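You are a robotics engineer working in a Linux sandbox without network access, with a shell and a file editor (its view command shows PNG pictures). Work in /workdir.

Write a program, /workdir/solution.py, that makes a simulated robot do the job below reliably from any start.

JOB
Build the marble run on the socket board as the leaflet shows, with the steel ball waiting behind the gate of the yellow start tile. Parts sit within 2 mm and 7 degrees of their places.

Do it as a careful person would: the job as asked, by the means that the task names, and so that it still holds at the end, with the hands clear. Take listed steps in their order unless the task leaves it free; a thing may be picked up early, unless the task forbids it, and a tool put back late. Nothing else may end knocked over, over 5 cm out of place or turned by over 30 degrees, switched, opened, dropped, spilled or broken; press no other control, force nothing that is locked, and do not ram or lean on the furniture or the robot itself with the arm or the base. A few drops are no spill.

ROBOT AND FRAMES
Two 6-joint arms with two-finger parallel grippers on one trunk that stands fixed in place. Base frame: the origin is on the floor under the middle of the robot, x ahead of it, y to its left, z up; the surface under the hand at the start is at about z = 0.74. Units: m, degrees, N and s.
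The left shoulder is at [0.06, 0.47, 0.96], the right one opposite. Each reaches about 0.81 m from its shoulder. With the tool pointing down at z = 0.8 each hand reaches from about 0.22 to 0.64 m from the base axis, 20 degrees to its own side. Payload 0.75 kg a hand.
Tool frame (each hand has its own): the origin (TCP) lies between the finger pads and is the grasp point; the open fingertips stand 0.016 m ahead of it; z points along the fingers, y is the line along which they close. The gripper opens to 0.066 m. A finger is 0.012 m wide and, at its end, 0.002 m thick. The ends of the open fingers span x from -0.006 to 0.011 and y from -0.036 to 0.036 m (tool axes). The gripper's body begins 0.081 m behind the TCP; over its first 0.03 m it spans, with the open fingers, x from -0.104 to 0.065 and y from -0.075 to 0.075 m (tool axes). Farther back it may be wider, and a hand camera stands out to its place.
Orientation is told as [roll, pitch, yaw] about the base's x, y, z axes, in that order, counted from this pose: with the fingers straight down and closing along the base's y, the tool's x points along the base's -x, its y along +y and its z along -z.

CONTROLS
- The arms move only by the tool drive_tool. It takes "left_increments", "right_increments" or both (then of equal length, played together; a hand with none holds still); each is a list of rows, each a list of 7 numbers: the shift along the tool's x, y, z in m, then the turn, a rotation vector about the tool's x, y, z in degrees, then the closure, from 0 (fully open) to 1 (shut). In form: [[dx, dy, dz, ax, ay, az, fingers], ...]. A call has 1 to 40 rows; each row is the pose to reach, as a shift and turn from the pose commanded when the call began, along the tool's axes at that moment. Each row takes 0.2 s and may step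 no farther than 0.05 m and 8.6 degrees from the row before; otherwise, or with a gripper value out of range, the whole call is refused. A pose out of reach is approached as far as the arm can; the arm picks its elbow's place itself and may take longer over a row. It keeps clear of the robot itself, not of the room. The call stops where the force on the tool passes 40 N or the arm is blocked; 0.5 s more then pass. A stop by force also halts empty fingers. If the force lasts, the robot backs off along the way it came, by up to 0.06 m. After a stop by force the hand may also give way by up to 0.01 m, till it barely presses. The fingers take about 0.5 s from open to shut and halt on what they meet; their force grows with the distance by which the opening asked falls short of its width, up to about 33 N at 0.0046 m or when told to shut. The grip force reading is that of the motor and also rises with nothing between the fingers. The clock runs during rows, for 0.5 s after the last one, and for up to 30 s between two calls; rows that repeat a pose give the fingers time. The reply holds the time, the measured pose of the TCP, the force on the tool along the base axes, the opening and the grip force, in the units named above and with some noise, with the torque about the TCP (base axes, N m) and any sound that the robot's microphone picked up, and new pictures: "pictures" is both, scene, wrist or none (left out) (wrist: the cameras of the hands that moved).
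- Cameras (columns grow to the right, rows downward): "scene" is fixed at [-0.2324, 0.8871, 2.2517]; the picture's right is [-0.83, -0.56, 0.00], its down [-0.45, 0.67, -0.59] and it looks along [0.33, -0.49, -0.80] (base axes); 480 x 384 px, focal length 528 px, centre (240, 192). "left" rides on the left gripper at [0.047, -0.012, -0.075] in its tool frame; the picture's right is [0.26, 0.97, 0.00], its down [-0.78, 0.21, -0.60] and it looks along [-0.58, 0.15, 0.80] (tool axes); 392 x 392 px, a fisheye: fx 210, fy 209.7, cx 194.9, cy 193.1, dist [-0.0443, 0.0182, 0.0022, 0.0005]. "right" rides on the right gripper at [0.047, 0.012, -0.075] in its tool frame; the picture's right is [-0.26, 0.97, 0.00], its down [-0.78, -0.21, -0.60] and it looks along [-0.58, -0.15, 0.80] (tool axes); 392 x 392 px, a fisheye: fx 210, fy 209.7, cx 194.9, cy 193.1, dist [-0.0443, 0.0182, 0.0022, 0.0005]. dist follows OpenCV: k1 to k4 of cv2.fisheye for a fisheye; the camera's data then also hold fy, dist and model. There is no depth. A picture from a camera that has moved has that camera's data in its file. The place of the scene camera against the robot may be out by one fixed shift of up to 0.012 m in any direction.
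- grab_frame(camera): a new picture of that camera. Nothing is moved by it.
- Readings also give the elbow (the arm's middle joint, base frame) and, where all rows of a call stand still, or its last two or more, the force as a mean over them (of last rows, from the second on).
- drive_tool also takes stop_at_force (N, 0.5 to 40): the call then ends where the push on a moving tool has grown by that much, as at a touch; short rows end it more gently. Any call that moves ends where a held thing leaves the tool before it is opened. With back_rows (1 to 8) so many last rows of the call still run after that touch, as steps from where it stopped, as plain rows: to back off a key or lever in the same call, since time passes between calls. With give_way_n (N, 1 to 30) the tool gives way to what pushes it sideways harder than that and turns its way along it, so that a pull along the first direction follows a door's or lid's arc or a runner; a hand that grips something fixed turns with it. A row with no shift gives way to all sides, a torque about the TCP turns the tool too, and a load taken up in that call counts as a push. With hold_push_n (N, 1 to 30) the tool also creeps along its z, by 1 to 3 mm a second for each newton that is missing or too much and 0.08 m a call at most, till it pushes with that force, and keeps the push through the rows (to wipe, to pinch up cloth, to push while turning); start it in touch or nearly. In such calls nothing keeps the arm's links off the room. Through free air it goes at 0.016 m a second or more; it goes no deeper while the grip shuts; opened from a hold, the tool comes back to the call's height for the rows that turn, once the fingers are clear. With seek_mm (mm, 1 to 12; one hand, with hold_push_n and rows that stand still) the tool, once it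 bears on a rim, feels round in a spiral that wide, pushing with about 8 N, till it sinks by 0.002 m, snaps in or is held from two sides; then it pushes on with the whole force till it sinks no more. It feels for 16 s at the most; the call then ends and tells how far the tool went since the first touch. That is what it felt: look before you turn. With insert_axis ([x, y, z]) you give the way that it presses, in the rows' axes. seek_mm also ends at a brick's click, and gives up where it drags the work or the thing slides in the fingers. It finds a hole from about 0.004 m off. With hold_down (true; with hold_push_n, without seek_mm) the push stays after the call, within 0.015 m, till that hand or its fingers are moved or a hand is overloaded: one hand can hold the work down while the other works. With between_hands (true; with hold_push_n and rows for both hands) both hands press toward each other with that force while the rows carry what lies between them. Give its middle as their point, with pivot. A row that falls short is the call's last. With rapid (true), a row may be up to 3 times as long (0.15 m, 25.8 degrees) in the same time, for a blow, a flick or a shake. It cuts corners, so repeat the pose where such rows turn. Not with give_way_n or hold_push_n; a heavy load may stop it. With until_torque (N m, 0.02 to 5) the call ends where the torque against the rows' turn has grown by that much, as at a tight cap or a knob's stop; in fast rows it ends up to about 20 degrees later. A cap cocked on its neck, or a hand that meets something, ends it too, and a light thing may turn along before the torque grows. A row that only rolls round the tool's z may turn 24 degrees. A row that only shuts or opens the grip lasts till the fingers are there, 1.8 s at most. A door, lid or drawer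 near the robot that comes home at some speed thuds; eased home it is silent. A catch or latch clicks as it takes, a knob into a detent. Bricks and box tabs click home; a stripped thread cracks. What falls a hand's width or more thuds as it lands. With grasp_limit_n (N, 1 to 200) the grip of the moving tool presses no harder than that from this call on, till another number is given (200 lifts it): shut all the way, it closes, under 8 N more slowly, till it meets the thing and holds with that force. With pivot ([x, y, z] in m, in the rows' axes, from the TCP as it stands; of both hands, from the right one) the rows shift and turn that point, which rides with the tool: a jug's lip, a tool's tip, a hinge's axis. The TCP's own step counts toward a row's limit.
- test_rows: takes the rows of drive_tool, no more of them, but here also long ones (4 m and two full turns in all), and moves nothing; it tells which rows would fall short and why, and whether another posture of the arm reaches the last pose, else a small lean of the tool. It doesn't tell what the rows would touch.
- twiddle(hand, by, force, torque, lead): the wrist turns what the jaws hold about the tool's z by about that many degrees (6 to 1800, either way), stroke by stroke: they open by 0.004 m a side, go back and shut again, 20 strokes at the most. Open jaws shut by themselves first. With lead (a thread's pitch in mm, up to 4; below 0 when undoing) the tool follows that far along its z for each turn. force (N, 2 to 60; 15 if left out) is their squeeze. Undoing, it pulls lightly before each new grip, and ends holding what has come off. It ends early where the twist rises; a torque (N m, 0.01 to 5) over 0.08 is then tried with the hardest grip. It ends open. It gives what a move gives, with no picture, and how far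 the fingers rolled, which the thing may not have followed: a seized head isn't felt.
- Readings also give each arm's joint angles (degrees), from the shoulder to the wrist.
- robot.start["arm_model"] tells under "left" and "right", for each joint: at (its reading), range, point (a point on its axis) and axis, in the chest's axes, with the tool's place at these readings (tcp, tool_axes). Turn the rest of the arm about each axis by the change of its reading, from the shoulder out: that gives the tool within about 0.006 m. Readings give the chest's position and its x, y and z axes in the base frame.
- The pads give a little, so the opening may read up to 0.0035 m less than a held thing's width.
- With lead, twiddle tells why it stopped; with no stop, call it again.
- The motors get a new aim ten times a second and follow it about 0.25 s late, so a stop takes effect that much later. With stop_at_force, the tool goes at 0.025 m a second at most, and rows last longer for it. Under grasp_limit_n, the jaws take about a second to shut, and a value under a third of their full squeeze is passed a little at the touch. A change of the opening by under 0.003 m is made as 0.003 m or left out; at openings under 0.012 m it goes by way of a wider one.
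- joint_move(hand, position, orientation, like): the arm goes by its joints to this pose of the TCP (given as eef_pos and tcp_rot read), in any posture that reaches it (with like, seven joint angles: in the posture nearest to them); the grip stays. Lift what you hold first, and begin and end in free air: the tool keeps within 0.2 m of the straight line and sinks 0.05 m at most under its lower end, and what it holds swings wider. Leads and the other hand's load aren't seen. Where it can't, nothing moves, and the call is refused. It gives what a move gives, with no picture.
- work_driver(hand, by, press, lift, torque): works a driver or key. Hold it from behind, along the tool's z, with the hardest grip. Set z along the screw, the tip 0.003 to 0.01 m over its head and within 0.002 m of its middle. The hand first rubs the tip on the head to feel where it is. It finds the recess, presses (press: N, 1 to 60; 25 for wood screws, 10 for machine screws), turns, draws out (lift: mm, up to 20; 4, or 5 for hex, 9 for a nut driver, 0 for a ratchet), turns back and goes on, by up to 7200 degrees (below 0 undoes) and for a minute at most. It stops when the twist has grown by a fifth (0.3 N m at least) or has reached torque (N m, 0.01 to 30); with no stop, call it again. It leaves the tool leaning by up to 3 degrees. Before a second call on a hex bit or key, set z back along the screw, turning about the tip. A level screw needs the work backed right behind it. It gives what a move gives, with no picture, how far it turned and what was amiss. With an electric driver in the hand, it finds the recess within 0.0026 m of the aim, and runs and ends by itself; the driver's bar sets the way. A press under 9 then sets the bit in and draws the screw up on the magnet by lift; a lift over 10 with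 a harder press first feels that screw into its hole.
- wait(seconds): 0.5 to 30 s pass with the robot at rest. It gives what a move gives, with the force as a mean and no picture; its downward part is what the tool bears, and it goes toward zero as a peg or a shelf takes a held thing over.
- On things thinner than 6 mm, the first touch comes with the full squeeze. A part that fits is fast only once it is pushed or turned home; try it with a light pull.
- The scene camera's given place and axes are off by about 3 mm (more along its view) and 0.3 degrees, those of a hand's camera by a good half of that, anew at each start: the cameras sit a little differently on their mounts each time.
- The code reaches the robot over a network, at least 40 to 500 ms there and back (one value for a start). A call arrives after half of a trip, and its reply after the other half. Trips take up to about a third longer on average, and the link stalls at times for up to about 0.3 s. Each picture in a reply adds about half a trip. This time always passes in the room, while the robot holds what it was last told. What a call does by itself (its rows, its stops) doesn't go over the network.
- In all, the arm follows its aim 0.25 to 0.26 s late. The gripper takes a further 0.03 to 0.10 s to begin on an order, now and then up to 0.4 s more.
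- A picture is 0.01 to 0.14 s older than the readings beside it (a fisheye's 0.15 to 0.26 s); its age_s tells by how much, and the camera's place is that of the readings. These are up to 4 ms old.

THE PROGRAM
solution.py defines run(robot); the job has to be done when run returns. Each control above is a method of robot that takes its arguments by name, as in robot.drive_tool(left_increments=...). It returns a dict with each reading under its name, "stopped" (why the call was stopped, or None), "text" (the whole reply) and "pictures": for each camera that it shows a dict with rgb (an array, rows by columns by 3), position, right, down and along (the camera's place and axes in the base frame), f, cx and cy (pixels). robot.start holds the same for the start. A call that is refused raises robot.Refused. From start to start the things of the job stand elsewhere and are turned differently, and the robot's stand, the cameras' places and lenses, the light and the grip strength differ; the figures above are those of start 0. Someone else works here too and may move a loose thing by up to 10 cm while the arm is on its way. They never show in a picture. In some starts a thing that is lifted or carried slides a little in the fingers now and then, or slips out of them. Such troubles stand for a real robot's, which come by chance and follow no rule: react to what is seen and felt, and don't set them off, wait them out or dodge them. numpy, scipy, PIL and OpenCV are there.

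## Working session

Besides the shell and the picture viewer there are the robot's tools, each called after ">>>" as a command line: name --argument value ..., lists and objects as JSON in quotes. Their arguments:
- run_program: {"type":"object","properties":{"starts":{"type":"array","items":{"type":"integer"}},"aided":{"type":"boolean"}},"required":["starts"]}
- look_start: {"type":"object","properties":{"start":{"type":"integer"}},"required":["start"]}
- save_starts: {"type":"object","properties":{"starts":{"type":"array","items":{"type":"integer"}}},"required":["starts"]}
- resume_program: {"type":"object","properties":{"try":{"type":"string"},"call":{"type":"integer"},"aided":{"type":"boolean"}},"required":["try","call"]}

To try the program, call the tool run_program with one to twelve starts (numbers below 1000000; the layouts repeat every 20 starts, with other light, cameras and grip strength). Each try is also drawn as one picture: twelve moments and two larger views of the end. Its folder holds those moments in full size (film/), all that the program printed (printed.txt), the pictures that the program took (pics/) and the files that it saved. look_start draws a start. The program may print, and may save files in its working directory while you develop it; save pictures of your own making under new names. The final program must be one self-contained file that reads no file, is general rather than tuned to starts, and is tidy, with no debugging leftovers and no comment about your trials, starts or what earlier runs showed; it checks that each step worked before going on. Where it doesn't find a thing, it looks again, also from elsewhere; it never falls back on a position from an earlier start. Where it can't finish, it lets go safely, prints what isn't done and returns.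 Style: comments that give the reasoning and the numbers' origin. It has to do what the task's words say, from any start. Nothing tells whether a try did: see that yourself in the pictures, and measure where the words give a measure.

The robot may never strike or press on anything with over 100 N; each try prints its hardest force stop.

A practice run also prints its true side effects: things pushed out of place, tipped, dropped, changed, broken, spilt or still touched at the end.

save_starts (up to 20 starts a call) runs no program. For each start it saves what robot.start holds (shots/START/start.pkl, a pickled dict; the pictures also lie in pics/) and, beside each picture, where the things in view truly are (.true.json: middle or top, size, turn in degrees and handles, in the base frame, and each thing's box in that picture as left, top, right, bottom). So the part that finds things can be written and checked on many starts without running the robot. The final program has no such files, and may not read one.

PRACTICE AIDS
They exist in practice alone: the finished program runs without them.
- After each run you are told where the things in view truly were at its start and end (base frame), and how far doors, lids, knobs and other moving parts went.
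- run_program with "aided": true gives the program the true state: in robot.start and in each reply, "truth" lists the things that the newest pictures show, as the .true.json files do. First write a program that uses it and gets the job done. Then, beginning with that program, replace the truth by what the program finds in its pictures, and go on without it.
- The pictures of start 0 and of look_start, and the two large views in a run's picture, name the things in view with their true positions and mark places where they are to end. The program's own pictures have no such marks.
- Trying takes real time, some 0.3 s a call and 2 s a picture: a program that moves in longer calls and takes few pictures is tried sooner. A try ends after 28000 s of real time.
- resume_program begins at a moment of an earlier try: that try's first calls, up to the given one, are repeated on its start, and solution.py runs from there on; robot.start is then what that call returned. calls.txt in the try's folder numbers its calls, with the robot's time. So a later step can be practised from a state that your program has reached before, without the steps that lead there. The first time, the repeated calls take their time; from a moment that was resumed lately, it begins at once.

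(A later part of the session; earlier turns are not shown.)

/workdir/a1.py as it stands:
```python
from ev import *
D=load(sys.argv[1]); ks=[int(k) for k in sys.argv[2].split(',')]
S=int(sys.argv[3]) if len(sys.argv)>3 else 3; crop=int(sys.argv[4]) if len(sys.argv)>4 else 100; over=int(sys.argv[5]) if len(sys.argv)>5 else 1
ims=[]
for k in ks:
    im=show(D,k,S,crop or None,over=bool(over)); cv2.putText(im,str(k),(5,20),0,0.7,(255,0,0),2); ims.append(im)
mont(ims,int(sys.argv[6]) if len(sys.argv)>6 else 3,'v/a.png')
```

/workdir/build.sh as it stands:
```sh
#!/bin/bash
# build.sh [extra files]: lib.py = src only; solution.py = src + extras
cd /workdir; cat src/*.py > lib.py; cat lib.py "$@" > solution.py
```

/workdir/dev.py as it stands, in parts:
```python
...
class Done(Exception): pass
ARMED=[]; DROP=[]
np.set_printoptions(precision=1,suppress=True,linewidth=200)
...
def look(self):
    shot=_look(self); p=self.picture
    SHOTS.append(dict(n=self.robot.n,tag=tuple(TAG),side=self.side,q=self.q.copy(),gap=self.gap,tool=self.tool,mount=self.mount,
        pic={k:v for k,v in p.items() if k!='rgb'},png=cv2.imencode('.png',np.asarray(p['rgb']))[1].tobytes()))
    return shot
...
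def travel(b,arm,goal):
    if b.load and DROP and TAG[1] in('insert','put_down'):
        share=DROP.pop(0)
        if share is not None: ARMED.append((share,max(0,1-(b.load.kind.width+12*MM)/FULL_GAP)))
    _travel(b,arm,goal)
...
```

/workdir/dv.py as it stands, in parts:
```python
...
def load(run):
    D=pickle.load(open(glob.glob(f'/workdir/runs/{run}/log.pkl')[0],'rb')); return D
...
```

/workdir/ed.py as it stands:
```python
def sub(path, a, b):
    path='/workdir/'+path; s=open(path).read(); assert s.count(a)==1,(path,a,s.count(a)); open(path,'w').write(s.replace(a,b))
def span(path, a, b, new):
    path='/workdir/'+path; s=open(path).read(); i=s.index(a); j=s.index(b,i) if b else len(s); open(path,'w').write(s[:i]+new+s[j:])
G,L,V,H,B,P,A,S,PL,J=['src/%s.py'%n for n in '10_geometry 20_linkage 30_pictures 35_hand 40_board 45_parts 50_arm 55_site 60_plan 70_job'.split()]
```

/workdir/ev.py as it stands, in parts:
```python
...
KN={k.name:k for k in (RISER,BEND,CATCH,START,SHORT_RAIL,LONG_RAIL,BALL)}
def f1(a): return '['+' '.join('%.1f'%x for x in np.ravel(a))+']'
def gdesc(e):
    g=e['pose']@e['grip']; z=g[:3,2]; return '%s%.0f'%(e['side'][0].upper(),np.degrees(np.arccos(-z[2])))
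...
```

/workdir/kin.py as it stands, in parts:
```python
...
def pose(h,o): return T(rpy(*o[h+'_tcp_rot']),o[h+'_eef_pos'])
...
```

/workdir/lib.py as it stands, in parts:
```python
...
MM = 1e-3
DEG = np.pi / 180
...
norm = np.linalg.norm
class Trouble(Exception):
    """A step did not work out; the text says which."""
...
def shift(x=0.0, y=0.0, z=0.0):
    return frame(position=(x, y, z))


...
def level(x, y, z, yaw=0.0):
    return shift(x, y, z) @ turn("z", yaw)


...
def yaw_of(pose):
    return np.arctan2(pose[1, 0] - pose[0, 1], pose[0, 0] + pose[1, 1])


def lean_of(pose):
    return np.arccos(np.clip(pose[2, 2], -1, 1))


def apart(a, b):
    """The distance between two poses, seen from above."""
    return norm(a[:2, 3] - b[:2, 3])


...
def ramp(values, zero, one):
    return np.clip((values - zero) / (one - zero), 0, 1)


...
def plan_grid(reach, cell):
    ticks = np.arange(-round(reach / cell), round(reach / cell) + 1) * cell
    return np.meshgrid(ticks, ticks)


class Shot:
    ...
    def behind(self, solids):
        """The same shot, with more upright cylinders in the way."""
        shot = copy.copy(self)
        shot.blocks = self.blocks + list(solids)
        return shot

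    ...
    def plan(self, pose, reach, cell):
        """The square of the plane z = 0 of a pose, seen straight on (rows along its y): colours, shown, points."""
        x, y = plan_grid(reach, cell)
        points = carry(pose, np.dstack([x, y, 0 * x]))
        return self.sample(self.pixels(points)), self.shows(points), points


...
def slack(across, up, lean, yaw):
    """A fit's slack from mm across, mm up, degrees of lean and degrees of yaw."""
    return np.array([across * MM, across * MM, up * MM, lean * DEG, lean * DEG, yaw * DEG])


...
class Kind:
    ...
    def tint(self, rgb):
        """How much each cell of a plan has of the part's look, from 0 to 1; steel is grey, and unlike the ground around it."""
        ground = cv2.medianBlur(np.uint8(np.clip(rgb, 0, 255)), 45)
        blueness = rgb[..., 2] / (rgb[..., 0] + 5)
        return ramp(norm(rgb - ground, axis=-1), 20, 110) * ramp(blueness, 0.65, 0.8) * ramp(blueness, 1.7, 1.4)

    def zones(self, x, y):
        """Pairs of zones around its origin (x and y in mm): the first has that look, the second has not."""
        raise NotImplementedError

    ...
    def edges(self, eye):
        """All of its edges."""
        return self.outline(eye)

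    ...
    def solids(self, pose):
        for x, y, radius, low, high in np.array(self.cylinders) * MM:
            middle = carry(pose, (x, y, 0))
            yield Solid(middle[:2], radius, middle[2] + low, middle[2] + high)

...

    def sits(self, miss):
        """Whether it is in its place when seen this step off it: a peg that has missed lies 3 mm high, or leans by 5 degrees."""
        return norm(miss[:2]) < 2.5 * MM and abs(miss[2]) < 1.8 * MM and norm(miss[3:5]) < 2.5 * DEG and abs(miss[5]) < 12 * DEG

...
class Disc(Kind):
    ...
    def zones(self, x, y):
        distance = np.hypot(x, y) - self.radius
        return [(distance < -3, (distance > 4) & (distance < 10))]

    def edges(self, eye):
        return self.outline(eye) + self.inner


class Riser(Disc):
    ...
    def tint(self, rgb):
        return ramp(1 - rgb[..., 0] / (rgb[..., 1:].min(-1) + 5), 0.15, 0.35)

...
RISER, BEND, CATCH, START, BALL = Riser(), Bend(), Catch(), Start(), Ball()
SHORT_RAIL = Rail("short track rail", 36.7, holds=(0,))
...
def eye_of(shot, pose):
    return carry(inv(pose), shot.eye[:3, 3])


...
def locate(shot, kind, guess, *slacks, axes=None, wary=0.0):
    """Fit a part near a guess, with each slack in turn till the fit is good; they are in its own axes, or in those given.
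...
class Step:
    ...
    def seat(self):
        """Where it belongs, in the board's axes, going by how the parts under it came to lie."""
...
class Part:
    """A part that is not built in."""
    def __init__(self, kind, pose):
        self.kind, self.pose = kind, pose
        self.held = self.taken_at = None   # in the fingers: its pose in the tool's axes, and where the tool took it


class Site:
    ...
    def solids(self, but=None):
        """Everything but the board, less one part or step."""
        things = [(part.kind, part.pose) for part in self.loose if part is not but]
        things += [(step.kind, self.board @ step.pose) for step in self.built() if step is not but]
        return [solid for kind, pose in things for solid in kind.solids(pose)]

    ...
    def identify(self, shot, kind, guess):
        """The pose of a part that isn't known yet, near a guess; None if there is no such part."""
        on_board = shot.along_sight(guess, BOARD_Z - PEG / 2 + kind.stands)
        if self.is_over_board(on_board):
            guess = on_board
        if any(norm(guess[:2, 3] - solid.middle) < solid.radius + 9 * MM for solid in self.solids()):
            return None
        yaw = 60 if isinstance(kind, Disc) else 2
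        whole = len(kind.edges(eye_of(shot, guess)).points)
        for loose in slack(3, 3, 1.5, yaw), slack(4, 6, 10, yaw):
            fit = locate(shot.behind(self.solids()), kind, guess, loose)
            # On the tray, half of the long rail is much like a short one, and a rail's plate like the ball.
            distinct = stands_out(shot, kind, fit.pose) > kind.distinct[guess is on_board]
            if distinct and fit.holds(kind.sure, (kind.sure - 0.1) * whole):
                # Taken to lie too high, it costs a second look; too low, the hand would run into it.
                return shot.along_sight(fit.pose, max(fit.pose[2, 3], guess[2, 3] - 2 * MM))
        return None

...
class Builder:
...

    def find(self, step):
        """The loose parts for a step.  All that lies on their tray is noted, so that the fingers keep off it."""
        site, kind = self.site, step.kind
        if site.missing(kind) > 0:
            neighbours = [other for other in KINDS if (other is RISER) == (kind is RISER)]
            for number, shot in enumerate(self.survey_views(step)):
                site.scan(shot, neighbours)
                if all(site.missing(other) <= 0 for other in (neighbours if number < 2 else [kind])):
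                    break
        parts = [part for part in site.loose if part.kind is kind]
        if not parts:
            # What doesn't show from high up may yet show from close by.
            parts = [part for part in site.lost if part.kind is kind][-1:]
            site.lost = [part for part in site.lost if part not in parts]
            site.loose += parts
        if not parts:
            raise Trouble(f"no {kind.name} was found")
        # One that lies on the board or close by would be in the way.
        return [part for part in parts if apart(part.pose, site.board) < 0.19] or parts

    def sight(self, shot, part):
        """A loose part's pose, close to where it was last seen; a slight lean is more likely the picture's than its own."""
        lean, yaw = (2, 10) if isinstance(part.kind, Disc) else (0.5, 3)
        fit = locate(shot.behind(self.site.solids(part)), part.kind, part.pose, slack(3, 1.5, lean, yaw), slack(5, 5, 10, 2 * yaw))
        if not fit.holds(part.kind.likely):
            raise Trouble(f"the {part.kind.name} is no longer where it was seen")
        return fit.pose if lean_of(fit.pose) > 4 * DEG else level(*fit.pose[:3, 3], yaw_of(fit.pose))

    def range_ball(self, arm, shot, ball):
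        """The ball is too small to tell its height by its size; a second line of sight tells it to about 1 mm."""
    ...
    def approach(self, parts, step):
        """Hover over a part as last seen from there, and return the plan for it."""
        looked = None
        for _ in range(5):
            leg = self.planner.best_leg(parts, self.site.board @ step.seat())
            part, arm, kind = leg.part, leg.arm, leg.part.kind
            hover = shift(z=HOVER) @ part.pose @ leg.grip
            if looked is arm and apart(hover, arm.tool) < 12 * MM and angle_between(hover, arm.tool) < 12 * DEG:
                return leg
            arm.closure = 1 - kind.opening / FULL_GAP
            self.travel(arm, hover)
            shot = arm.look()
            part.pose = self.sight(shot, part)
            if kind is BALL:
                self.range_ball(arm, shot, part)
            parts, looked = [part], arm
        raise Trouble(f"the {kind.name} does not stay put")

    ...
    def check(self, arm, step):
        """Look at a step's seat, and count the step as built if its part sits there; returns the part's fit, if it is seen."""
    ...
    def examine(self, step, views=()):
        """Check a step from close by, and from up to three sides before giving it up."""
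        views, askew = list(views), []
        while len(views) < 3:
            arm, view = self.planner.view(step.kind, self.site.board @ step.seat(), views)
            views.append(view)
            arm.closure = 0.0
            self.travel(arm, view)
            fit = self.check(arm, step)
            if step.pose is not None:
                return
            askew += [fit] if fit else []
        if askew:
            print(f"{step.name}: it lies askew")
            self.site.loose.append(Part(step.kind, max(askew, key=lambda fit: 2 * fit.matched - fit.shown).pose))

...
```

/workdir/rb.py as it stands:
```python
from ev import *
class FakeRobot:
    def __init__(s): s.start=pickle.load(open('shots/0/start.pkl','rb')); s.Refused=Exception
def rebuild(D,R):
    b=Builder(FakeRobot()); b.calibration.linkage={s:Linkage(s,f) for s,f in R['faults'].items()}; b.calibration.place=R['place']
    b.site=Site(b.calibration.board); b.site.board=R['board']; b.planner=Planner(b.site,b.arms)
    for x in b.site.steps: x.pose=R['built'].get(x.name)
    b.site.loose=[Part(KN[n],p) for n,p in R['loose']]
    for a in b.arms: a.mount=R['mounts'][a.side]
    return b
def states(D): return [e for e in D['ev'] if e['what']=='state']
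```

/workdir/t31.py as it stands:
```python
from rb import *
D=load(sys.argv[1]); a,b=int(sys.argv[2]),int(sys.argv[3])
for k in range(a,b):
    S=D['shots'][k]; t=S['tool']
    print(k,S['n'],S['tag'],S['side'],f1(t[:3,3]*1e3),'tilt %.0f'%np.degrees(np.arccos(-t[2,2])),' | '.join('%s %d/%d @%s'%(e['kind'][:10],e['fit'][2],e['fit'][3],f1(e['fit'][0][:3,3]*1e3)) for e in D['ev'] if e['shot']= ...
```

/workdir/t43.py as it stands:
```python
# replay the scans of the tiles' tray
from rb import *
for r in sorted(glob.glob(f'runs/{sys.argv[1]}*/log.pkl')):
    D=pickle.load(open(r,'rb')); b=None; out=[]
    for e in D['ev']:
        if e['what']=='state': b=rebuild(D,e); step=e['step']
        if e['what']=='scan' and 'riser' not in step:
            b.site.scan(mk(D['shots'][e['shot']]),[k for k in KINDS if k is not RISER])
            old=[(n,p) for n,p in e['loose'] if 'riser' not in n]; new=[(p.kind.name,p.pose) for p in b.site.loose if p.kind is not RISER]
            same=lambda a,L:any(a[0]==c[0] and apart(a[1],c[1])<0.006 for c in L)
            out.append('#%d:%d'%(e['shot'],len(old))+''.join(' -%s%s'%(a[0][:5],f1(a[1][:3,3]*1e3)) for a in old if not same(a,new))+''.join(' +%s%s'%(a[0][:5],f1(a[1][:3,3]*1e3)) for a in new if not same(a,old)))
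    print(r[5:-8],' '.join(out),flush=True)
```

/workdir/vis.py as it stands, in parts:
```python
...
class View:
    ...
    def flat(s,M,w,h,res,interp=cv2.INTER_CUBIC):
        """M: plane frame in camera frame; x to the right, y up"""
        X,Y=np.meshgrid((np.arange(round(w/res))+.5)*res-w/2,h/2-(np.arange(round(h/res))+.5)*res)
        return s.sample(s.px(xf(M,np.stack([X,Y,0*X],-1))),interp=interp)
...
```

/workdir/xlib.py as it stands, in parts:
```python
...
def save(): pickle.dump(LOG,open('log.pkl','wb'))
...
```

```bash
cd /workdir && export OMP_NUM_THREADS=1 OPENBLAS_NUM_THREADS=1 && cat > t45.py <<'EOF'
from rb import *
from PIL import Image
D=load('031_start168')
b=rebuild(D,states(D)[-1]); site=b.site; site.loose=[]
kind=SHORT_RAIL
ims=[]
P=[e for e in D['ev'] if e['shot']==113 and e['what']=='locate'][-1]['fit'][0]; P=level(*P[:3,3],yaw_of(P))
for k in (113,114,121,122,132,134):
    s=mk(D['shots'][k]).behind(site.solids())
    fit=locate(s,kind,P,slack(4,3,1.5,4)); 
    c,sh,pts=s.plan(fit.pose,0.08,0.001); t=kind.tint(c)
    pairs=kind.zones(*plan_grid(80,1)); 
    print(k,fit[2:],f1(fit.pose[:3,3]*1e3),np.array([(t*sh)[i].mean()-(t*sh)[o].mean() for i,o in pairs]))
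    ims.append(np.concatenate([np.uint8(np.clip(c,0,255)),np.uint8(np.dstack([t,t*sh,t*sh])*255)],1)[55:-55])
Image.fromarray(cv2.resize(np.concatenate(ims,0),None,fx=3,fy=3,interpolation=cv2.INTER_NEAREST)).save('v/a.png')
EOF
python3 t45.py && echo ok
```

```text
113 (59, 76) [371.7 64.4 743.8] [0.33 0.33 0.35 0.25 0.25 0.14]
114 (35, 40) [372.3 65.4 742.5] [0.03 0.03 0.   0.26 0.26 0.16]
121 (58, 76) [371.4 64.9 745.9] [0.28 0.28 0.23 0.36 0.36 0.3 ]
122 (56, 76) [371.8 64.9 745.8] [0.29 0.29 0.27 0.38 0.38 0.32]
132 (61, 76) [372.0 65.0 743.7] [0.31 0.31 0.29 0.2  0.2  0.03]
134 (52, 76) [372.3 63.6 744.7] [0.29 0.38 0.39 0.2  0.29 0.06]
ok
```

View /workdir/v/a.png

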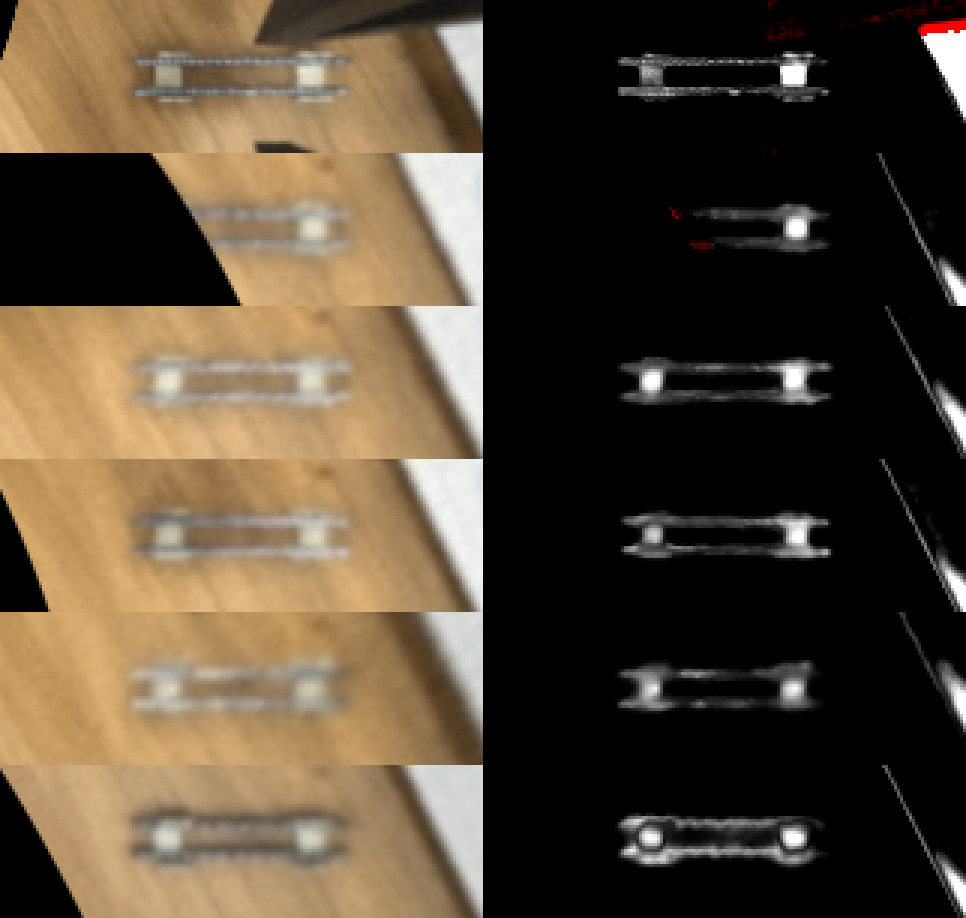

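```bash
cd /workdir && export OMP_NUM_THREADS=1 OPENBLAS_NUM_THREADS=1 && python3 - <<'EOF'
from ed import *
sub(P,'''        ground = cv2.medianBlur(np.uint8(np.clip(rgb, 0, 255)), 45)
        blueness = rgb[..., 2] / (rgb[..., 0] + 5)
        return ramp(norm(rgb - ground, axis=-1), 20, 110) * ramp(blueness, 0.65, 0.8) * ramp(blueness, 1.7, 1.4)
''','''        ground = np.float32(cv2.medianBlur(np.uint8(np.clip(rgb, 0, 255)), 45))
        blueness, usual = (colours[..., 2] / (colours[..., 0] + 5) for colours in (rgb, ground))
        # On the brown table it may be as bright as the ground, and shows by its hue alone.
        on_wood = ramp(blueness - usual, 0.08, 0.3) * (usual < 0.65)
        unlike = ramp(norm(rgb - ground, axis=-1), 20, 110) * ramp(blueness, 0.65, 0.8)
        return np.maximum(unlike, on_wood) * ramp(blueness, 1.7, 1.4)
''')
sub(P,'''    def sits(self, miss):
        """Whether it is in its place when seen this step off it''','''    def leans(self, pose):
        """Whether it truly leans when it is seen at a pose; a slight lean is more likely the picture's."""
        return lean_of(pose) > 4 * DEG

    def sits(self, miss):
        """Whether it is in its place when seen this step off it''')
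sub(P,'''    def sits(self, miss):
        """It has about 1.2 mm''','''    def leans(self, pose):
        """A picture tells its roll badly, but with its length level it lies flat."""
        return abs(pose[2, 0]) > np.sin(4 * DEG)

    def sits(self, miss):
        """It has about 1.2 mm''')
sub(J,'''"""A loose part's pose, close to where it was last seen; a slight lean is more likely the picture's than its own."""''','''"""A loose part's pose, close to where it was last seen."""''')
sub(J,"return fit.pose if lean_of(fit.pose) > 4 * DEG else","return fit.pose if part.kind.leans(fit.pose) else")
sub(J,'''        if not parts:
            # What doesn't show from high up may yet show from close by.
            parts = [part for part in site.lost if part.kind is kind][-1:]
            site.lost = [part for part in site.lost if part not in parts]
            site.loose += parts
        if not parts:
            raise Trouble(f"no {kind.name} was found")
''','''        if not parts:
            # What doesn't show from high up may yet show from close by.
            parts = [part for part in site.lost if part.kind is kind][-1:]
            if not parts:
                raise Trouble(f"no {kind.name} was found")
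            part = parts[0]
            site.lost.remove(part)
            site.loose.append(part)
            part.pose = self.sight(self.close_in(kind, part.pose, part.views).look(), part)
''')
sub(J,'''    def find(self, step):''','''    def close_in(self, kind, pose, views):
        """Bring a camera close to a part, to another view than those listed; returns the arm."""
        arm, view = self.planner.view(kind, pose, views)
        views.append(view)
        arm.closure = 0.0
        self.travel(arm, view)
        return arm

    def find(self, step):''')
sub(J,'''            arm, view = self.planner.view(step.kind, self.site.board @ step.seat(), views)
            views.append(view)
            arm.closure = 0.0
            self.travel(arm, view)
            fit = self.check(arm, step)
''','''            fit = self.check(self.close_in(step.kind, self.site.board @ step.seat(), views), step)
''')
sub(S,'''        self.held = self.taken_at = None ''','''        self.views = []   # from which it was sought after it had got lost
        self.held = self.taken_at = None ''')
sub(S,'''        whole = len(kind.edges(eye_of(shot, guess)).points)
''','')
sub(S,"(kind.sure - 0.1) * whole","(kind.sure - 0.1) * kind.edge_count")
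EOF
./build.sh dev.py; python3 t45.py; (timeout 550 python3 t43.py 031_start16 > o1.txt & timeout 550 python3 t43.py 031_start17 > o2.txt; wait); cut -c1-400 o1.txt o2.txt
```

```text
113 (59, 76) [371.7 64.4 743.8] [0.91 0.91 0.96 0.81 0.81 0.59]
114 (35, 40) [372.3 65.4 742.5] [0.11 0.11 0.   0.81 0.81 0.65]
121 (58, 76) [371.4 64.9 745.9] [0.79 0.79 0.71 0.8  0.8  0.72]
122 (56, 76) [371.8 64.9 745.8] [0.81 0.81 0.6  0.86 0.86 0.75]
132 (61, 76) [372.0 65.0 743.7] [0.79 0.8  0.78 0.73 0.76 0.33]
134 (52, 76) [372.3 63.6 744.7] [0.48 0.57 0.47 0.41 0.49 0.15]
031_start163 #58:7 #59:7 #60:8
031_start164 #66:7 #67:8
031_start166 #79:8
031_start168 #67:6 #68:8 #118:1 #119:1 #120:1 #121:1 +short[369.9 64.6 752.0] #122:2 #127:1 #128:1 #129:1 #130:1 +short[369.3 64.6 754.6] #131:1 +short[369.3 64.6 754.6] #132:1 +short[369.3 64.6 754.6] #133:1 +short[369.3 64.6 754.6] #134:1 +short[369.3 64.6 754.6] #135:1 +short[369.3 64.6 754.6] #136:1 +short[369.3 64.6 754.6] #137:1 +short[369.3 64.6 754.6] #138:1 +short[369.3 64.6 754.6] #139:1
031_start170 #61:6 #62:8
031_start171 #67:6 #68:7 #69:8
031_start172 #57:7 #58:8
031_start173 #69:7 #70:8
031_start175 #66:7 #67:8
031_start176 #63:6 #64:6 #65:7 #72:7
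031_start177 #68:6 #69:8
031_start178 #69:7 #70:8
```

```bash
cd /workdir && export OMP_NUM_THREADS=1 OPENBLAS_NUM_THREADS=1 && cat > t48.py <<'EOF'
# does sight recover from a guess that is too high?
from rb import *
rng=np.random.default_rng(0)
for r in sorted(glob.glob(f'runs/{sys.argv[1]}*/log.pkl')):
    D=pickle.load(open(r,'rb')); out=[]
    for e in D['ev']:
        if e['what']=='state': b=rebuild(D,e); b.site.loose=[]
        if e['what']=='locate' and e['phase']=='approach' and 'rail' in e['kind'] and e['fit'][0][2,3]<0.748:
            P=e['fit'][0]; P=level(*P[:3,3],yaw_of(P)); s=mk(D['shots'][e['shot']])
            for dz in (0.005,0.011):
                g=shift(*rng.normal(size=2)*0.002,dz)@P
                try: q=b.sight(s,Part(KN[e['kind']],g)); out.append('%s %s%s'%(e['kind'][:5],f1((q-P)[:3,3]*1e3),'L' if lean_of(q)>0.01 else ''))
                except Trouble: out.append(e['kind'][:5]+' LOST')
    print(r[5:-8],' | '.join(out),flush=True)
EOF
(timeout 550 python3 t48.py 031 > o1.txt & timeout 550 python3 t48.py 029 > o2.txt; wait); cut -c1-400 o1.txt o2.txt
```

```text
031_start163 long  [0.0 -0.0 0.1] | long  [0.0 -0.0 0.1] | short [-0.2 -0.2 0.5] | short [-0.5 -0.4 1.2]
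031_start164 long  [0.0 -0.0 0.1] | long  [0.1 -0.1 0.1] | short [0.0 -0.0 0.0] | short [0.0 -0.0 0.1]
031_start166 long  [-0.0 -0.0 0.1] | long  [0.1 -0.1 0.1] | short [0.0 -0.0 0.4] | short [0.1 -0.1 0.7]
031_start168 long  [0.0 -0.0 0.1] | long  [0.0 0.0 0.0] | short [-0.0 -0.0 0.1] | short [-0.1 -0.7 1.7]
031_start170 long  [0.0 -0.0 0.1] | long  [0.0 -0.0 0.3] | short [-0.2 -0.2 0.6] | short [0.1 0.0 -0.3]
031_start171 short [-0.1 -0.0 0.4] | short [-0.2 -0.1 0.7]
031_start172 short [0.0 -0.1 0.3] | short [0.1 -0.1 0.7]
031_start173 short [-0.1 -0.0 0.4] | short [-0.2 -0.1 0.8]
031_start175 short [-0.1 -0.0 0.4] | short [-0.2 -0.1 0.8]
031_start176 long  [0.0 0.0 0.2] | long  [-0.0 0.0 0.0] | short [0.0 -0.1 0.4] | short [-0.0 0.1 -0.5]
031_start177 short [-0.2 0.2 0.5] | short [-0.4 0.4 1.0]
031_start178 short [0.1 -0.1 0.5] | short [0.1 -0.2 0.9]
029_start140 short [0.0 -0.1 0.3] | short [0.1 -0.2 0.7]
029_start141 short [-0.1 0.1 0.4] | short [-0.1 0.2 3.3]L
029_start142 short [-0.1 0.0 0.4] | short [0.1 0.5 1.5]
029_start145 short [-0.3 -0.3 1.4] | short [-0.1 -0.2 0.5]
029_start147 short [-0.1 -0.1 0.4] | short [-0.3 -0.3 0.9]
029_start149 short [-0.1 -0.1 0.4] | short [-0.2 -0.2 0.9]
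029_start154 short [-0.1 0.1 0.7] | short [-0.0 0.2 2.3]
029_start159 short [-0.1 -0.1 0.5] | short [-0.2 -0.1 0.9]
```

```bash
cd /workdir && export OMP_NUM_THREADS=1 OPENBLAS_NUM_THREADS=1 && python3 - <<'EOF'
from ed import *
sub(J,'''            shot = arm.look()
            part.pose = self.sight(shot, part)
            if kind is BALL:
                self.range_ball(arm, shot, part)
            parts, looked = [part], arm
''','''            shot, expected = arm.look(), part.pose
            part.pose = self.sight(shot, part)
            if kind is BALL:
                self.range_ball(arm, shot, part)
            # A fit stays a little toward the height that it sets out from.
            parts, looked = [part], arm if abs((part.pose - expected)[2, 3]) < 5 * MM else None
''')
sub('dev.py','ARMED=[]; DROP=[]','ARMED=[]; DROP={}')
sub('dev.py','''    if b.load and DROP and TAG[1] in('insert','put_down'):
        share=DROP.pop(0)
''','''    todo=[v for k,v in DROP.items() if k in TAG[0] and v]
    if b.load and todo and TAG[1] in('insert','put_down'):
        share=todo[0].pop(0)
''')
EOF
python3 res.py 031_start176 'tower 3 to 4' && echo "DROP.update({'3 to 4':[0.6],'2 to 3':[None,0.55],'1 to 2':[0.6,None,0.5],'ball':[0.7]})" >> resume.py && ./build.sh dev.py resume.py
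```

```text
call 345 the rail from tower 3 to 4
```

>>> resume_program --try "031_start176" --call 345

```text
start 176: the program ran to its end; ended at 4756 s after 1250 calls; force stops 0; side effects: none; picture: runs/032_start176/film.png
truly, at the start (base frame, m): socket board middle [0.473, 0.104, 0.748], turned -89.0 degrees; teal riser middle [0.302, 0.459, 0.75], turned -83.0 degrees; teal riser middle [0.302, 0.371, 0.75], turned -101.0 degrees; teal riser middle [0.374, 0.459, 0.75], turned -70.0 degrees; teal riser middle [0.374, 0.371, 0.75], turned -87.0 degrees; teal riser middle [0.446, 0.459, 0.75], turned -106.0 degrees; teal riser middle [0.446, 0.371, 0.75], turned -78.0 degrees; teal riser middle [0.518, 0.459, 0.75], turned -95.0 degrees; teal riser middle [0.518, 0.371, 0.75], turned -66.0 degrees; yellow start tile middle [0.292, -0.303, 0.754], turned -10.0 degrees; white bend tile middle [0.376, -0.187, 0.751], turned 80.0 degrees; white bend tile middle [0.396, -0.315, 0.751], turned 73.0 degrees; orange catch tile middle [0.282, -0.196, 0.751], turned -120.0 degrees; short track rail middle [0.444, -0.183, 0.754], turned -85.0 degrees; long track rail middle [0.494, -0.23, 0.754], turned -85.0 degrees; short track rail middle [0.453, -0.286, 0.754], turned -85.0 degrees
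truly, at the end (base frame, m): socket board middle [0.473, 0.104, 0.748], turned -89.0 degrees; teal riser middle [0.523, 0.195, 0.77], turned 152.0 degrees; teal riser middle [0.523, 0.195, 0.76], turned 151.0 degrees; teal riser middle [0.522, 0.195, 0.78], turned -89.0 degrees; teal riser middle [0.418, 0.253, 0.76], turned 151.0 degrees; yellow start tile middle [0.417, 0.253, 0.803], turned -30.0 degrees; white bend tile middle [0.522, 0.195, 0.79], turned 90.0 degrees; white bend tile middle [0.526, 0.015, 0.77], turned 30.0 degrees; orange catch tile middle [0.423, -0.047, 0.76], turned -148.0 degrees; short track rail middle [0.381, -0.07, 0.748], turned 101.0 degrees; long track rail middle [0.524, 0.104, 0.781], turned -88.0 degrees; short track rail middle [0.475, -0.015, 0.766], turned -149.0 degrees; tile tray middle [0.386, -0.236, 0.746], turned -84.0 degrees; riser tray middle [0.41, 0.415, 0.744], turned -90.0 degrees; blue release key middle [0.402, 0.245, 0.816], slid to -0.0 (shut 0.0, open 0.005); shirt basket middle [0.665, -0.505, 0.785], turned -180.0 degrees
truly, parts that move: blue release key slides from 0 (shut) to 5 (open) mm: -0 at the start, -0 to -0 on the way, -0 at the end
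Trouble: the right arm was stopped: test drop at [0.4767, -0.0754, 0.7957]
Trouble: the fingers do not get down beside the short track rail
Trouble: the fingers do not get down beside the short track rail
Trouble: the fingers do not get down beside the short track rail
Trouble: the left arm was stopped: test drop at [0.5022, 0.094, 0.8175]
Trouble: the right arm was stopped: test drop at [0.3707, -0.0313, 0.8011]
Trouble: the short track rail is no longer where it was seen
Trouble: the short track rail is no longer where it was seen
Trouble: the short track rail is no longer where it was seen
Trouble: the short track rail is no longer where it was seen
Trouble: the right arm was stopped: test drop at [0.4609, -0.0012, 0.8051]
Trouble: the steel ball is no longer where it was seen
Trouble: the steel ball is no longer where it was seen
Trouble: the fingers missed the steel ball
Trouble: the steel ball is no longer where it was seen
Trouble: the steel ball is no longer where it was seen
Not done: the rail from tower 1 to 2; the ball behind the gate
clock 4756 calls 1595 shots 417
```

```bash
cd /workdir && export OMP_NUM_THREADS=1 OPENBLAS_NUM_THREADS=1 && cat > t49.py <<'EOF'
# story of a run: approach/pick/check looks, scans that add parts, troubles
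from rb import *
D=load(sys.argv[1]); old=[]
for e in D['ev']:
    w=e['what']
    if w=='locate' and e['phase'] in('approach','pick','find'):
        P=e['fit'][0]; print('  #%d %s %s %d/%d %s yaw %.0f pitch %.0f roll %.0f'%(e['shot'],e['phase'],e['kind'][:6],*e['fit'][2:],f1(P[:3,3]*1e3),yaw_of(P)/DEG,np.arcsin(P[2,0])/DEG,np.arcsin(P[2,1])/DEG))
    elif w=='scan':
        new=[(n,p) for n,p in e['loose'] if not any(n==m and apart(p,q)<1e-6 for m,q in old)]; old=e['loose']
        if new: print('  #%d scan'%e['shot'],' '.join('%s%s'%(n[:6],f1(p[:3,3]*1e3)) for n,p in new))
    elif w=='approach': print('  LEG',gdesc(e),'final' if e['final'] else 'relay','c%.1f'%e['cost'])
    elif w=='trouble': print('T #%d n=%d'%(e['shot'],e['n']),e['text'][:90])
    elif w=='state': print('==',e['step'],e['n'])
    elif w=='check' and not e['ok']: print('  #%d check X'%e['shot'],e['name'][-12:],f1(e['miss']))
EOF
timeout 200 python3 t49.py 032_start176
```

```text
== the rail from tower 3 to 4 349
  #0 approach short  72/76 [454.8 -285.2 754.1] yaw 95 pitch 0 roll -0
  LEG R16 final c0.2
  #1 pick short  55/63 [452.4 -285.8 774.5] yaw 95 pitch 0 roll -0
T #1 n=363 the right arm was stopped: test drop at [0.4767, -0.0754, 0.7957]
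  #3 check X tower 3 to 4 [nan nan nan nan nan nan]
  #4 check X tower 3 to 4 [nan nan nan nan nan nan]
  #5 check X tower 3 to 4 [nan nan nan nan nan nan]
== the rail from tower 3 to 4 392
  #10 scan long t[494.2 -229.2 754.5] steel [338.9 -243.8 757.0]
  #12 scan short [448.0 -182.5 747.8]
  #15 scan short [459.6 -136.1 752.0]
  #16 approach short  72/76 [461.4 -139.0 745.6] yaw 178 pitch -3 roll 3
  #17 approach short  71/76 [461.3 -138.6 746.4] yaw 178 pitch -0 roll -0
  LEG R10 final c1.7
T #17 n=415 the fingers do not get down beside the short track rail
  #19 check X tower 3 to 4 [nan nan nan nan nan nan]
  #20 check X tower 3 to 4 [nan nan nan nan nan nan]
  #21 check X tower 3 to 4 [nan nan nan nan nan nan]
== the rail from tower 3 to 4 444
  #26 scan long t[495.2 -229.4 753.2] steel [338.5 -244.0 757.0]
  #31 scan short [444.7 -181.3 753.1] short [459.5 -135.0 752.0]
  #32 approach short  60/74 [460.8 -138.1 747.5] yaw 178 pitch 1 roll -1
  LEG R10 final c1.7
T #32 n=465 the fingers do not get down beside the short track rail
  #34 check X tower 3 to 4 [nan nan nan nan nan nan]
  #35 check X tower 3 to 4 [nan nan nan nan nan nan]
  #36 check X tower 3 to 4 [nan nan nan nan nan nan]
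== the rail from tower 3 to 4 494
  #41 scan long t[494.5 -228.2 754.2] steel [339.0 -242.8 757.0]
  #43 scan short [445.8 -180.9 755.6]
  #46 scan short [460.7 -134.5 752.0]
  #47 approach short  65/76 [462.6 -137.4 747.6] yaw 178 pitch 1 roll -1
  LEG R10 final c1.7
T #47 n=515 the fingers do not get down beside the short track rail
  #49 check X tower 3 to 4 [nan nan nan nan nan nan]
  #50 check X tower 3 to 4 [nan nan nan nan nan nan]
  #51 check X tower 3 to 4 [nan nan nan nan nan nan]
== the rail from tower 3 to 4 544
  #56 scan long t[496.5 -225.6 754.3] steel [340.5 -240.0 757.0]
  #61 scan short [446.7 -179.1 752.2] short [461.1 -132.4 752.0]
  #62 approach short  66/76 [462.9 -134.6 747.7] yaw 178 pitch 1 roll -1
  LEG R10 final c1.7
  #63 pick short  52/63 [463.4 -136.1 767.0] yaw 177 pitch -0 roll 0
== the rail from tower 2 to 3 582
  #68 approach long t 87/104 [498.4 -223.2 752.8] yaw 96 pitch -1 roll 1
  LEG R2 relay c7.8
  #69 pick long t 79/90 [499.1 -223.0 775.1] yaw 96 pitch -1 roll -0
== the rail from tower 2 to 3 598
  #71 approach long t 89/104 [330.6 19.4 744.9] yaw 90 pitch 0 roll -0
  LEG L18 final c1.8
  #72 pick long t 79/95 [329.0 19.2 764.6] yaw 90 pitch -0 roll -1
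T #72 n=614 the left arm was stopped: test drop at [0.5022, 0.094, 0.8175]
  #74 check X tower 2 to 3 [nan nan nan nan nan nan]
  #75 check X tower 2 to 3 [nan nan nan nan nan nan]
  #76 check X tower 2 to 3 [nan nan nan nan nan nan]
== the rail from tower 2 to 3 638
  #80 scan steel [341.1 -238.8 757.0]
  #82 scan short [446.7 -180.6 756.6]
  #85 scan long t[418.5 43.4 765.7]
  #86 approach long t 72/104 [418.4 42.9 765.5] yaw 89 pitch -6 roll -1
  LEG L24 final c0.3
  #87 pick long t 64/96 [419.3 42.2 785.9] yaw 88 pitch -5 roll -1
== the rail from tower 1 to 2 671
  #91 approach short  69/76 [448.0 -179.9 755.2] yaw 99 pitch 0 roll 0
  LEG R4 relay c7.5
  #92 pick short  58/63 [448.6 -179.5 776.5] yaw 99 pitch -0 roll 1
T #92 n=684 the right arm was stopped: test drop at [0.3707, -0.0313, 0.8011]
== the rail from tower 1 to 2 704
  #97 scan steel [340.7 -238.8 757.0]
  #125 find short  13/44 [449.0 -179.7 753.6] yaw 99 pitch -0 roll 0
T #125 n=773 the short track rail is no longer where it was seen
== the rail from tower 1 to 2 793
  #130 scan steel [341.5 -238.5 757.0]
  #158 find short  16/44 [444.6 -175.5 753.6] yaw 107 pitch 28 roll -10
T #158 n=862 the short track rail is no longer where it was seen
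== the rail from tower 1 to 2 882
  #163 scan steel [341.3 -238.0 757.0]
  #191 find short  15/44 [451.8 -166.8 762.1] yaw 96 pitch -1 roll 2
T #191 n=951 the short track rail is no longer where it was seen
== the rail from tower 1 to 2 971
  #196 scan steel [341.8 -238.7 757.0]
  #224 find short  14/44 [448.4 -167.3 761.9] yaw 95 pitch 9 roll 0
T #224 n=1040 the short track rail is no longer where it was seen
== the ball behind the gate 1060
  #231 scan steel [341.9 -238.7 757.0]
  #232 approach steel  14/24 [342.2 -236.8 757.0] yaw -0 pitch -0 roll -0
  #233 approach steel  21/24 [340.7 -237.2 757.0] yaw -0 pitch 0 roll -0
  LEG R30 relay c6.3
T #234 n=1082 the right arm was stopped: test drop at [0.4609, -0.0012, 0.8051]
== the ball behind the gate 1102
  #267 find steel  14/24 [335.4 -236.3 757.4] yaw -0 pitch -0 roll 0
  #268 approach steel  12/24 [333.9 -237.0 757.3] yaw -0 pitch 0 roll -0
T #268 n=1173 the steel ball is no longer where it was seen
== the ball behind the gate 1193
  #301 find steel  14/24 [336.9 -240.9 757.4] yaw 0 pitch -0 roll -0
  #302 approach steel  13/24 [334.6 -238.1 757.4] yaw 0 pitch 0 roll -0
T #302 n=1264 the steel ball is no longer where it was seen
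== the ball behind the gate 1284
  #335 find steel  17/24 [336.0 -242.2 757.4] yaw 0 pitch -0 roll -0
  #336 approach steel  18/24 [339.6 -247.8 757.5] yaw -0 pitch -0 roll -0
  #337 approach steel  16/24 [342.8 -246.9 757.6] yaw -0 pitch 0 roll 0
  #338 approach steel  17/24 [342.7 -239.4 748.3] yaw -0 pitch 0 roll 0
  #339 approach steel  14/24 [342.1 -240.4 748.2] yaw -0 pitch 0 roll -0
  LEG R30 relay c6.5
T #339 n=1366 the fingers missed the steel ball
== the ball behind the gate 1386
  #372 find steel  13/24 [342.6 -242.1 749.6] yaw -0 pitch 0 roll 0
T #372 n=1455 the steel ball is no longer where it was seen
== the ball behind the gate 1475
  #405 find steel  12/24 [343.8 -241.5 749.6] yaw -0 pitch -0 roll 0
T #405 n=1544 the steel ball is no longer where it was seen
```

```bash
cd /workdir && export OMP_NUM_THREADS=1 OPENBLAS_NUM_THREADS=1 && ls -la --time-style=full-iso runs/032_start176 | head; ls -la --time-style=full-iso runs/032_start176/pics | sed -n '4p;100p;300p;$p'; timeout 200 python3 t31.py 032_start176 233 262 | cut -c1-110; timeout 200 python3 a1.py 032_start176 17,93,235,244,245,246 1 0 0 3 && echo ok
```

```text
total 184808
drwxr-xr-x  4 agent agent      4096 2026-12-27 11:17:18.278695904 +0000 .
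drwxr-xr-x 81 agent agent      4096 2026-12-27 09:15:50.898429556 +0000 ..
-rw-r--r--  1 agent agent     37325 1970-01-01 00:00:00.000000000 +0000 calls.txt
drwxr-xr-x  2 agent agent      4096 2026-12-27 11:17:18.174695900 +0000 film
-rw-r--r--  1 agent agent   1343806 1970-01-01 00:00:00.000000000 +0000 film.png
-rw-r--r--  1 agent agent 187684954 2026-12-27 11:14:56.414690719 +0000 log.pkl
drwxr-xr-x  2 agent agent     36864 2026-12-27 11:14:43.019590312 +0000 pics
-rw-r--r--  1 agent agent      1094 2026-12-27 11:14:57.198690748 +0000 printed.txt
-rw-r--r--  1 agent agent    109466 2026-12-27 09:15:50.905606519 +0000 solution.py
-rw-r--r-- 1 agent agent    276 1970-01-01 00:00:00.000000000 +0000 1000_right.json
-rw-r--r-- 1 agent agent    275 1970-01-01 00:00:00.000000000 +0000 1142_right.json
-rw-r--r-- 1 agent agent    272 1970-01-01 00:00:00.000000000 +0000 1422_left.json
-rw-r--r-- 1 agent agent 250959 1970-01-01 00:00:00.000000000 +0000 998_right.png
233 1073 ('the ball behind the gate', 'approach') right [346.3 -268.3 800.3] tilt 30 steel ball 21/24 @[340.7 
234 1079 ('the ball behind the gate', 'pick') right [339.6 -237.5 794.2] tilt 30 
235 1087 ('recover1082', 'find_board') right [421.7 -79.4 951.5] tilt 22 
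236 1091 ('recover1082', 'check') left [525.5 110.6 813.6] tilt 13 white bend 81/92 @[521.7 195.9 785.9] | whi
237 1097 ('recover1082', 'check') right [465.9 -17.7 797.8] tilt 24 white bend 74/74 @[525.8 16.6 765.9] | ora
238 1102 ('recover1082', 'check') left [420.3 251.8 838.2] tilt 0 yellow sta 86/94 @[416.4 254.6 795.5]
239 1107 ('the ball behind the gate', 'find') right [341.8 -226.2 906.2] tilt 10 short trac 23/43 @[388.5 -129
240 1109 ('the ball behind the gate', 'find') right [522.0 -224.5 905.8] tilt 10 short trac 32/76 @[488.0 -122
241 1111 ('the ball behind the gate', 'find') right [425.2 -224.9 904.7] tilt 10 short trac 38/76 @[482.7 -47.
242 1113 ('the ball behind the gate', 'find') right [342.6 -236.8 905.3] tilt 10 short trac 25/44 @[388.7 -129
243 1115 ('the ball behind the gate', 'find') right [389.4 -299.4 906.0] tilt 10 short trac 37/76 @[417.3 -91.
244 1117 ('the ball behind the gate', 'find') right [290.0 -298.7 905.4] tilt 10 short trac 50/76 @[374.2 -73.
245 1119 ('the ball behind the gate', 'find') right [389.8 -100.5 905.2] tilt 10 short trac 43/76 @[372.9 -70.
246 1121 ('the ball behind the gate', 'find') right [289.3 -99.5 903.8] tilt 10 short trac 49/74 @[371.8 -71.5
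247 1123 ('the ball behind the gate', 'find') right [490.0 -300.1 906.1] tilt 10 short trac 44/76 @[565.4 -496
248 1125 ('the ball behind the gate', 'find') right [489.0 -101.8 909.3] tilt 10 short trac 36/76 @[610.1 -140
249 1127 ('the ball behind the gate', 'find') right [590.1 -301.7 905.4] tilt 10 short trac 50/70 @[504.0 -501
250 1129 ('the ball behind the gate', 'find') right [390.1 -499.6 904.6] tilt 10 short trac 38/72 @[306.9 -628
251 1131 ('the ball behind the gate', 'find') right [290.6 -499.4 905.3] tilt 10 short trac 36/58 @[470.3 -634
252 1133 ('the ball behind the gate', 'find') right [539.5 -136.5 908.7] tilt 10 short trac 35/76 @[611.1 -139
253 1135 ('the ball behind the gate', 'find') right [491.5 -500.3 903.4] tilt 10 short trac 30/44 @[551.0 -655
254 1139 ('the ball behind the gate', 'find') left [389.9 101.5 906.4] tilt 10 short trac 28/76 @[385.0 -66.4 
255 1141 ('the ball behind the gate', 'find') left [291.0 99.3 903.7] tilt 10 short trac 30/76 @[294.9 316.0 7
256 1145 ('the ball behind the gate', 'find') right [589.9 -500.4 908.4] tilt 10 short trac 21/44 @[717.6 -598
257 1149 ('the ball behind the gate', 'find') left [491.1 101.4 906.9] tilt 10 short trac 38/76 @[657.3 61.0 7
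258 1151 ('the ball behind the gate', 'find') left [540.2 134.7 905.6] tilt 10 short trac 32/76 @[729.3 221.8 
259 1153 ('the ball behind the gate', 'find') left [389.8 298.6 904.2] tilt 10 short trac 19/57 @[512.5 235.7 
260 1155 ('the ball behind the gate', 'find') left [289.5 299.9 903.1] tilt 10 short trac 32/76 @[295.6 503.7 
261 1157 ('the ball behind the gate', 'find') left [488.1 300.1 907.8] tilt 10 short trac 15/34 @[552.1 99.1 7
ok
```

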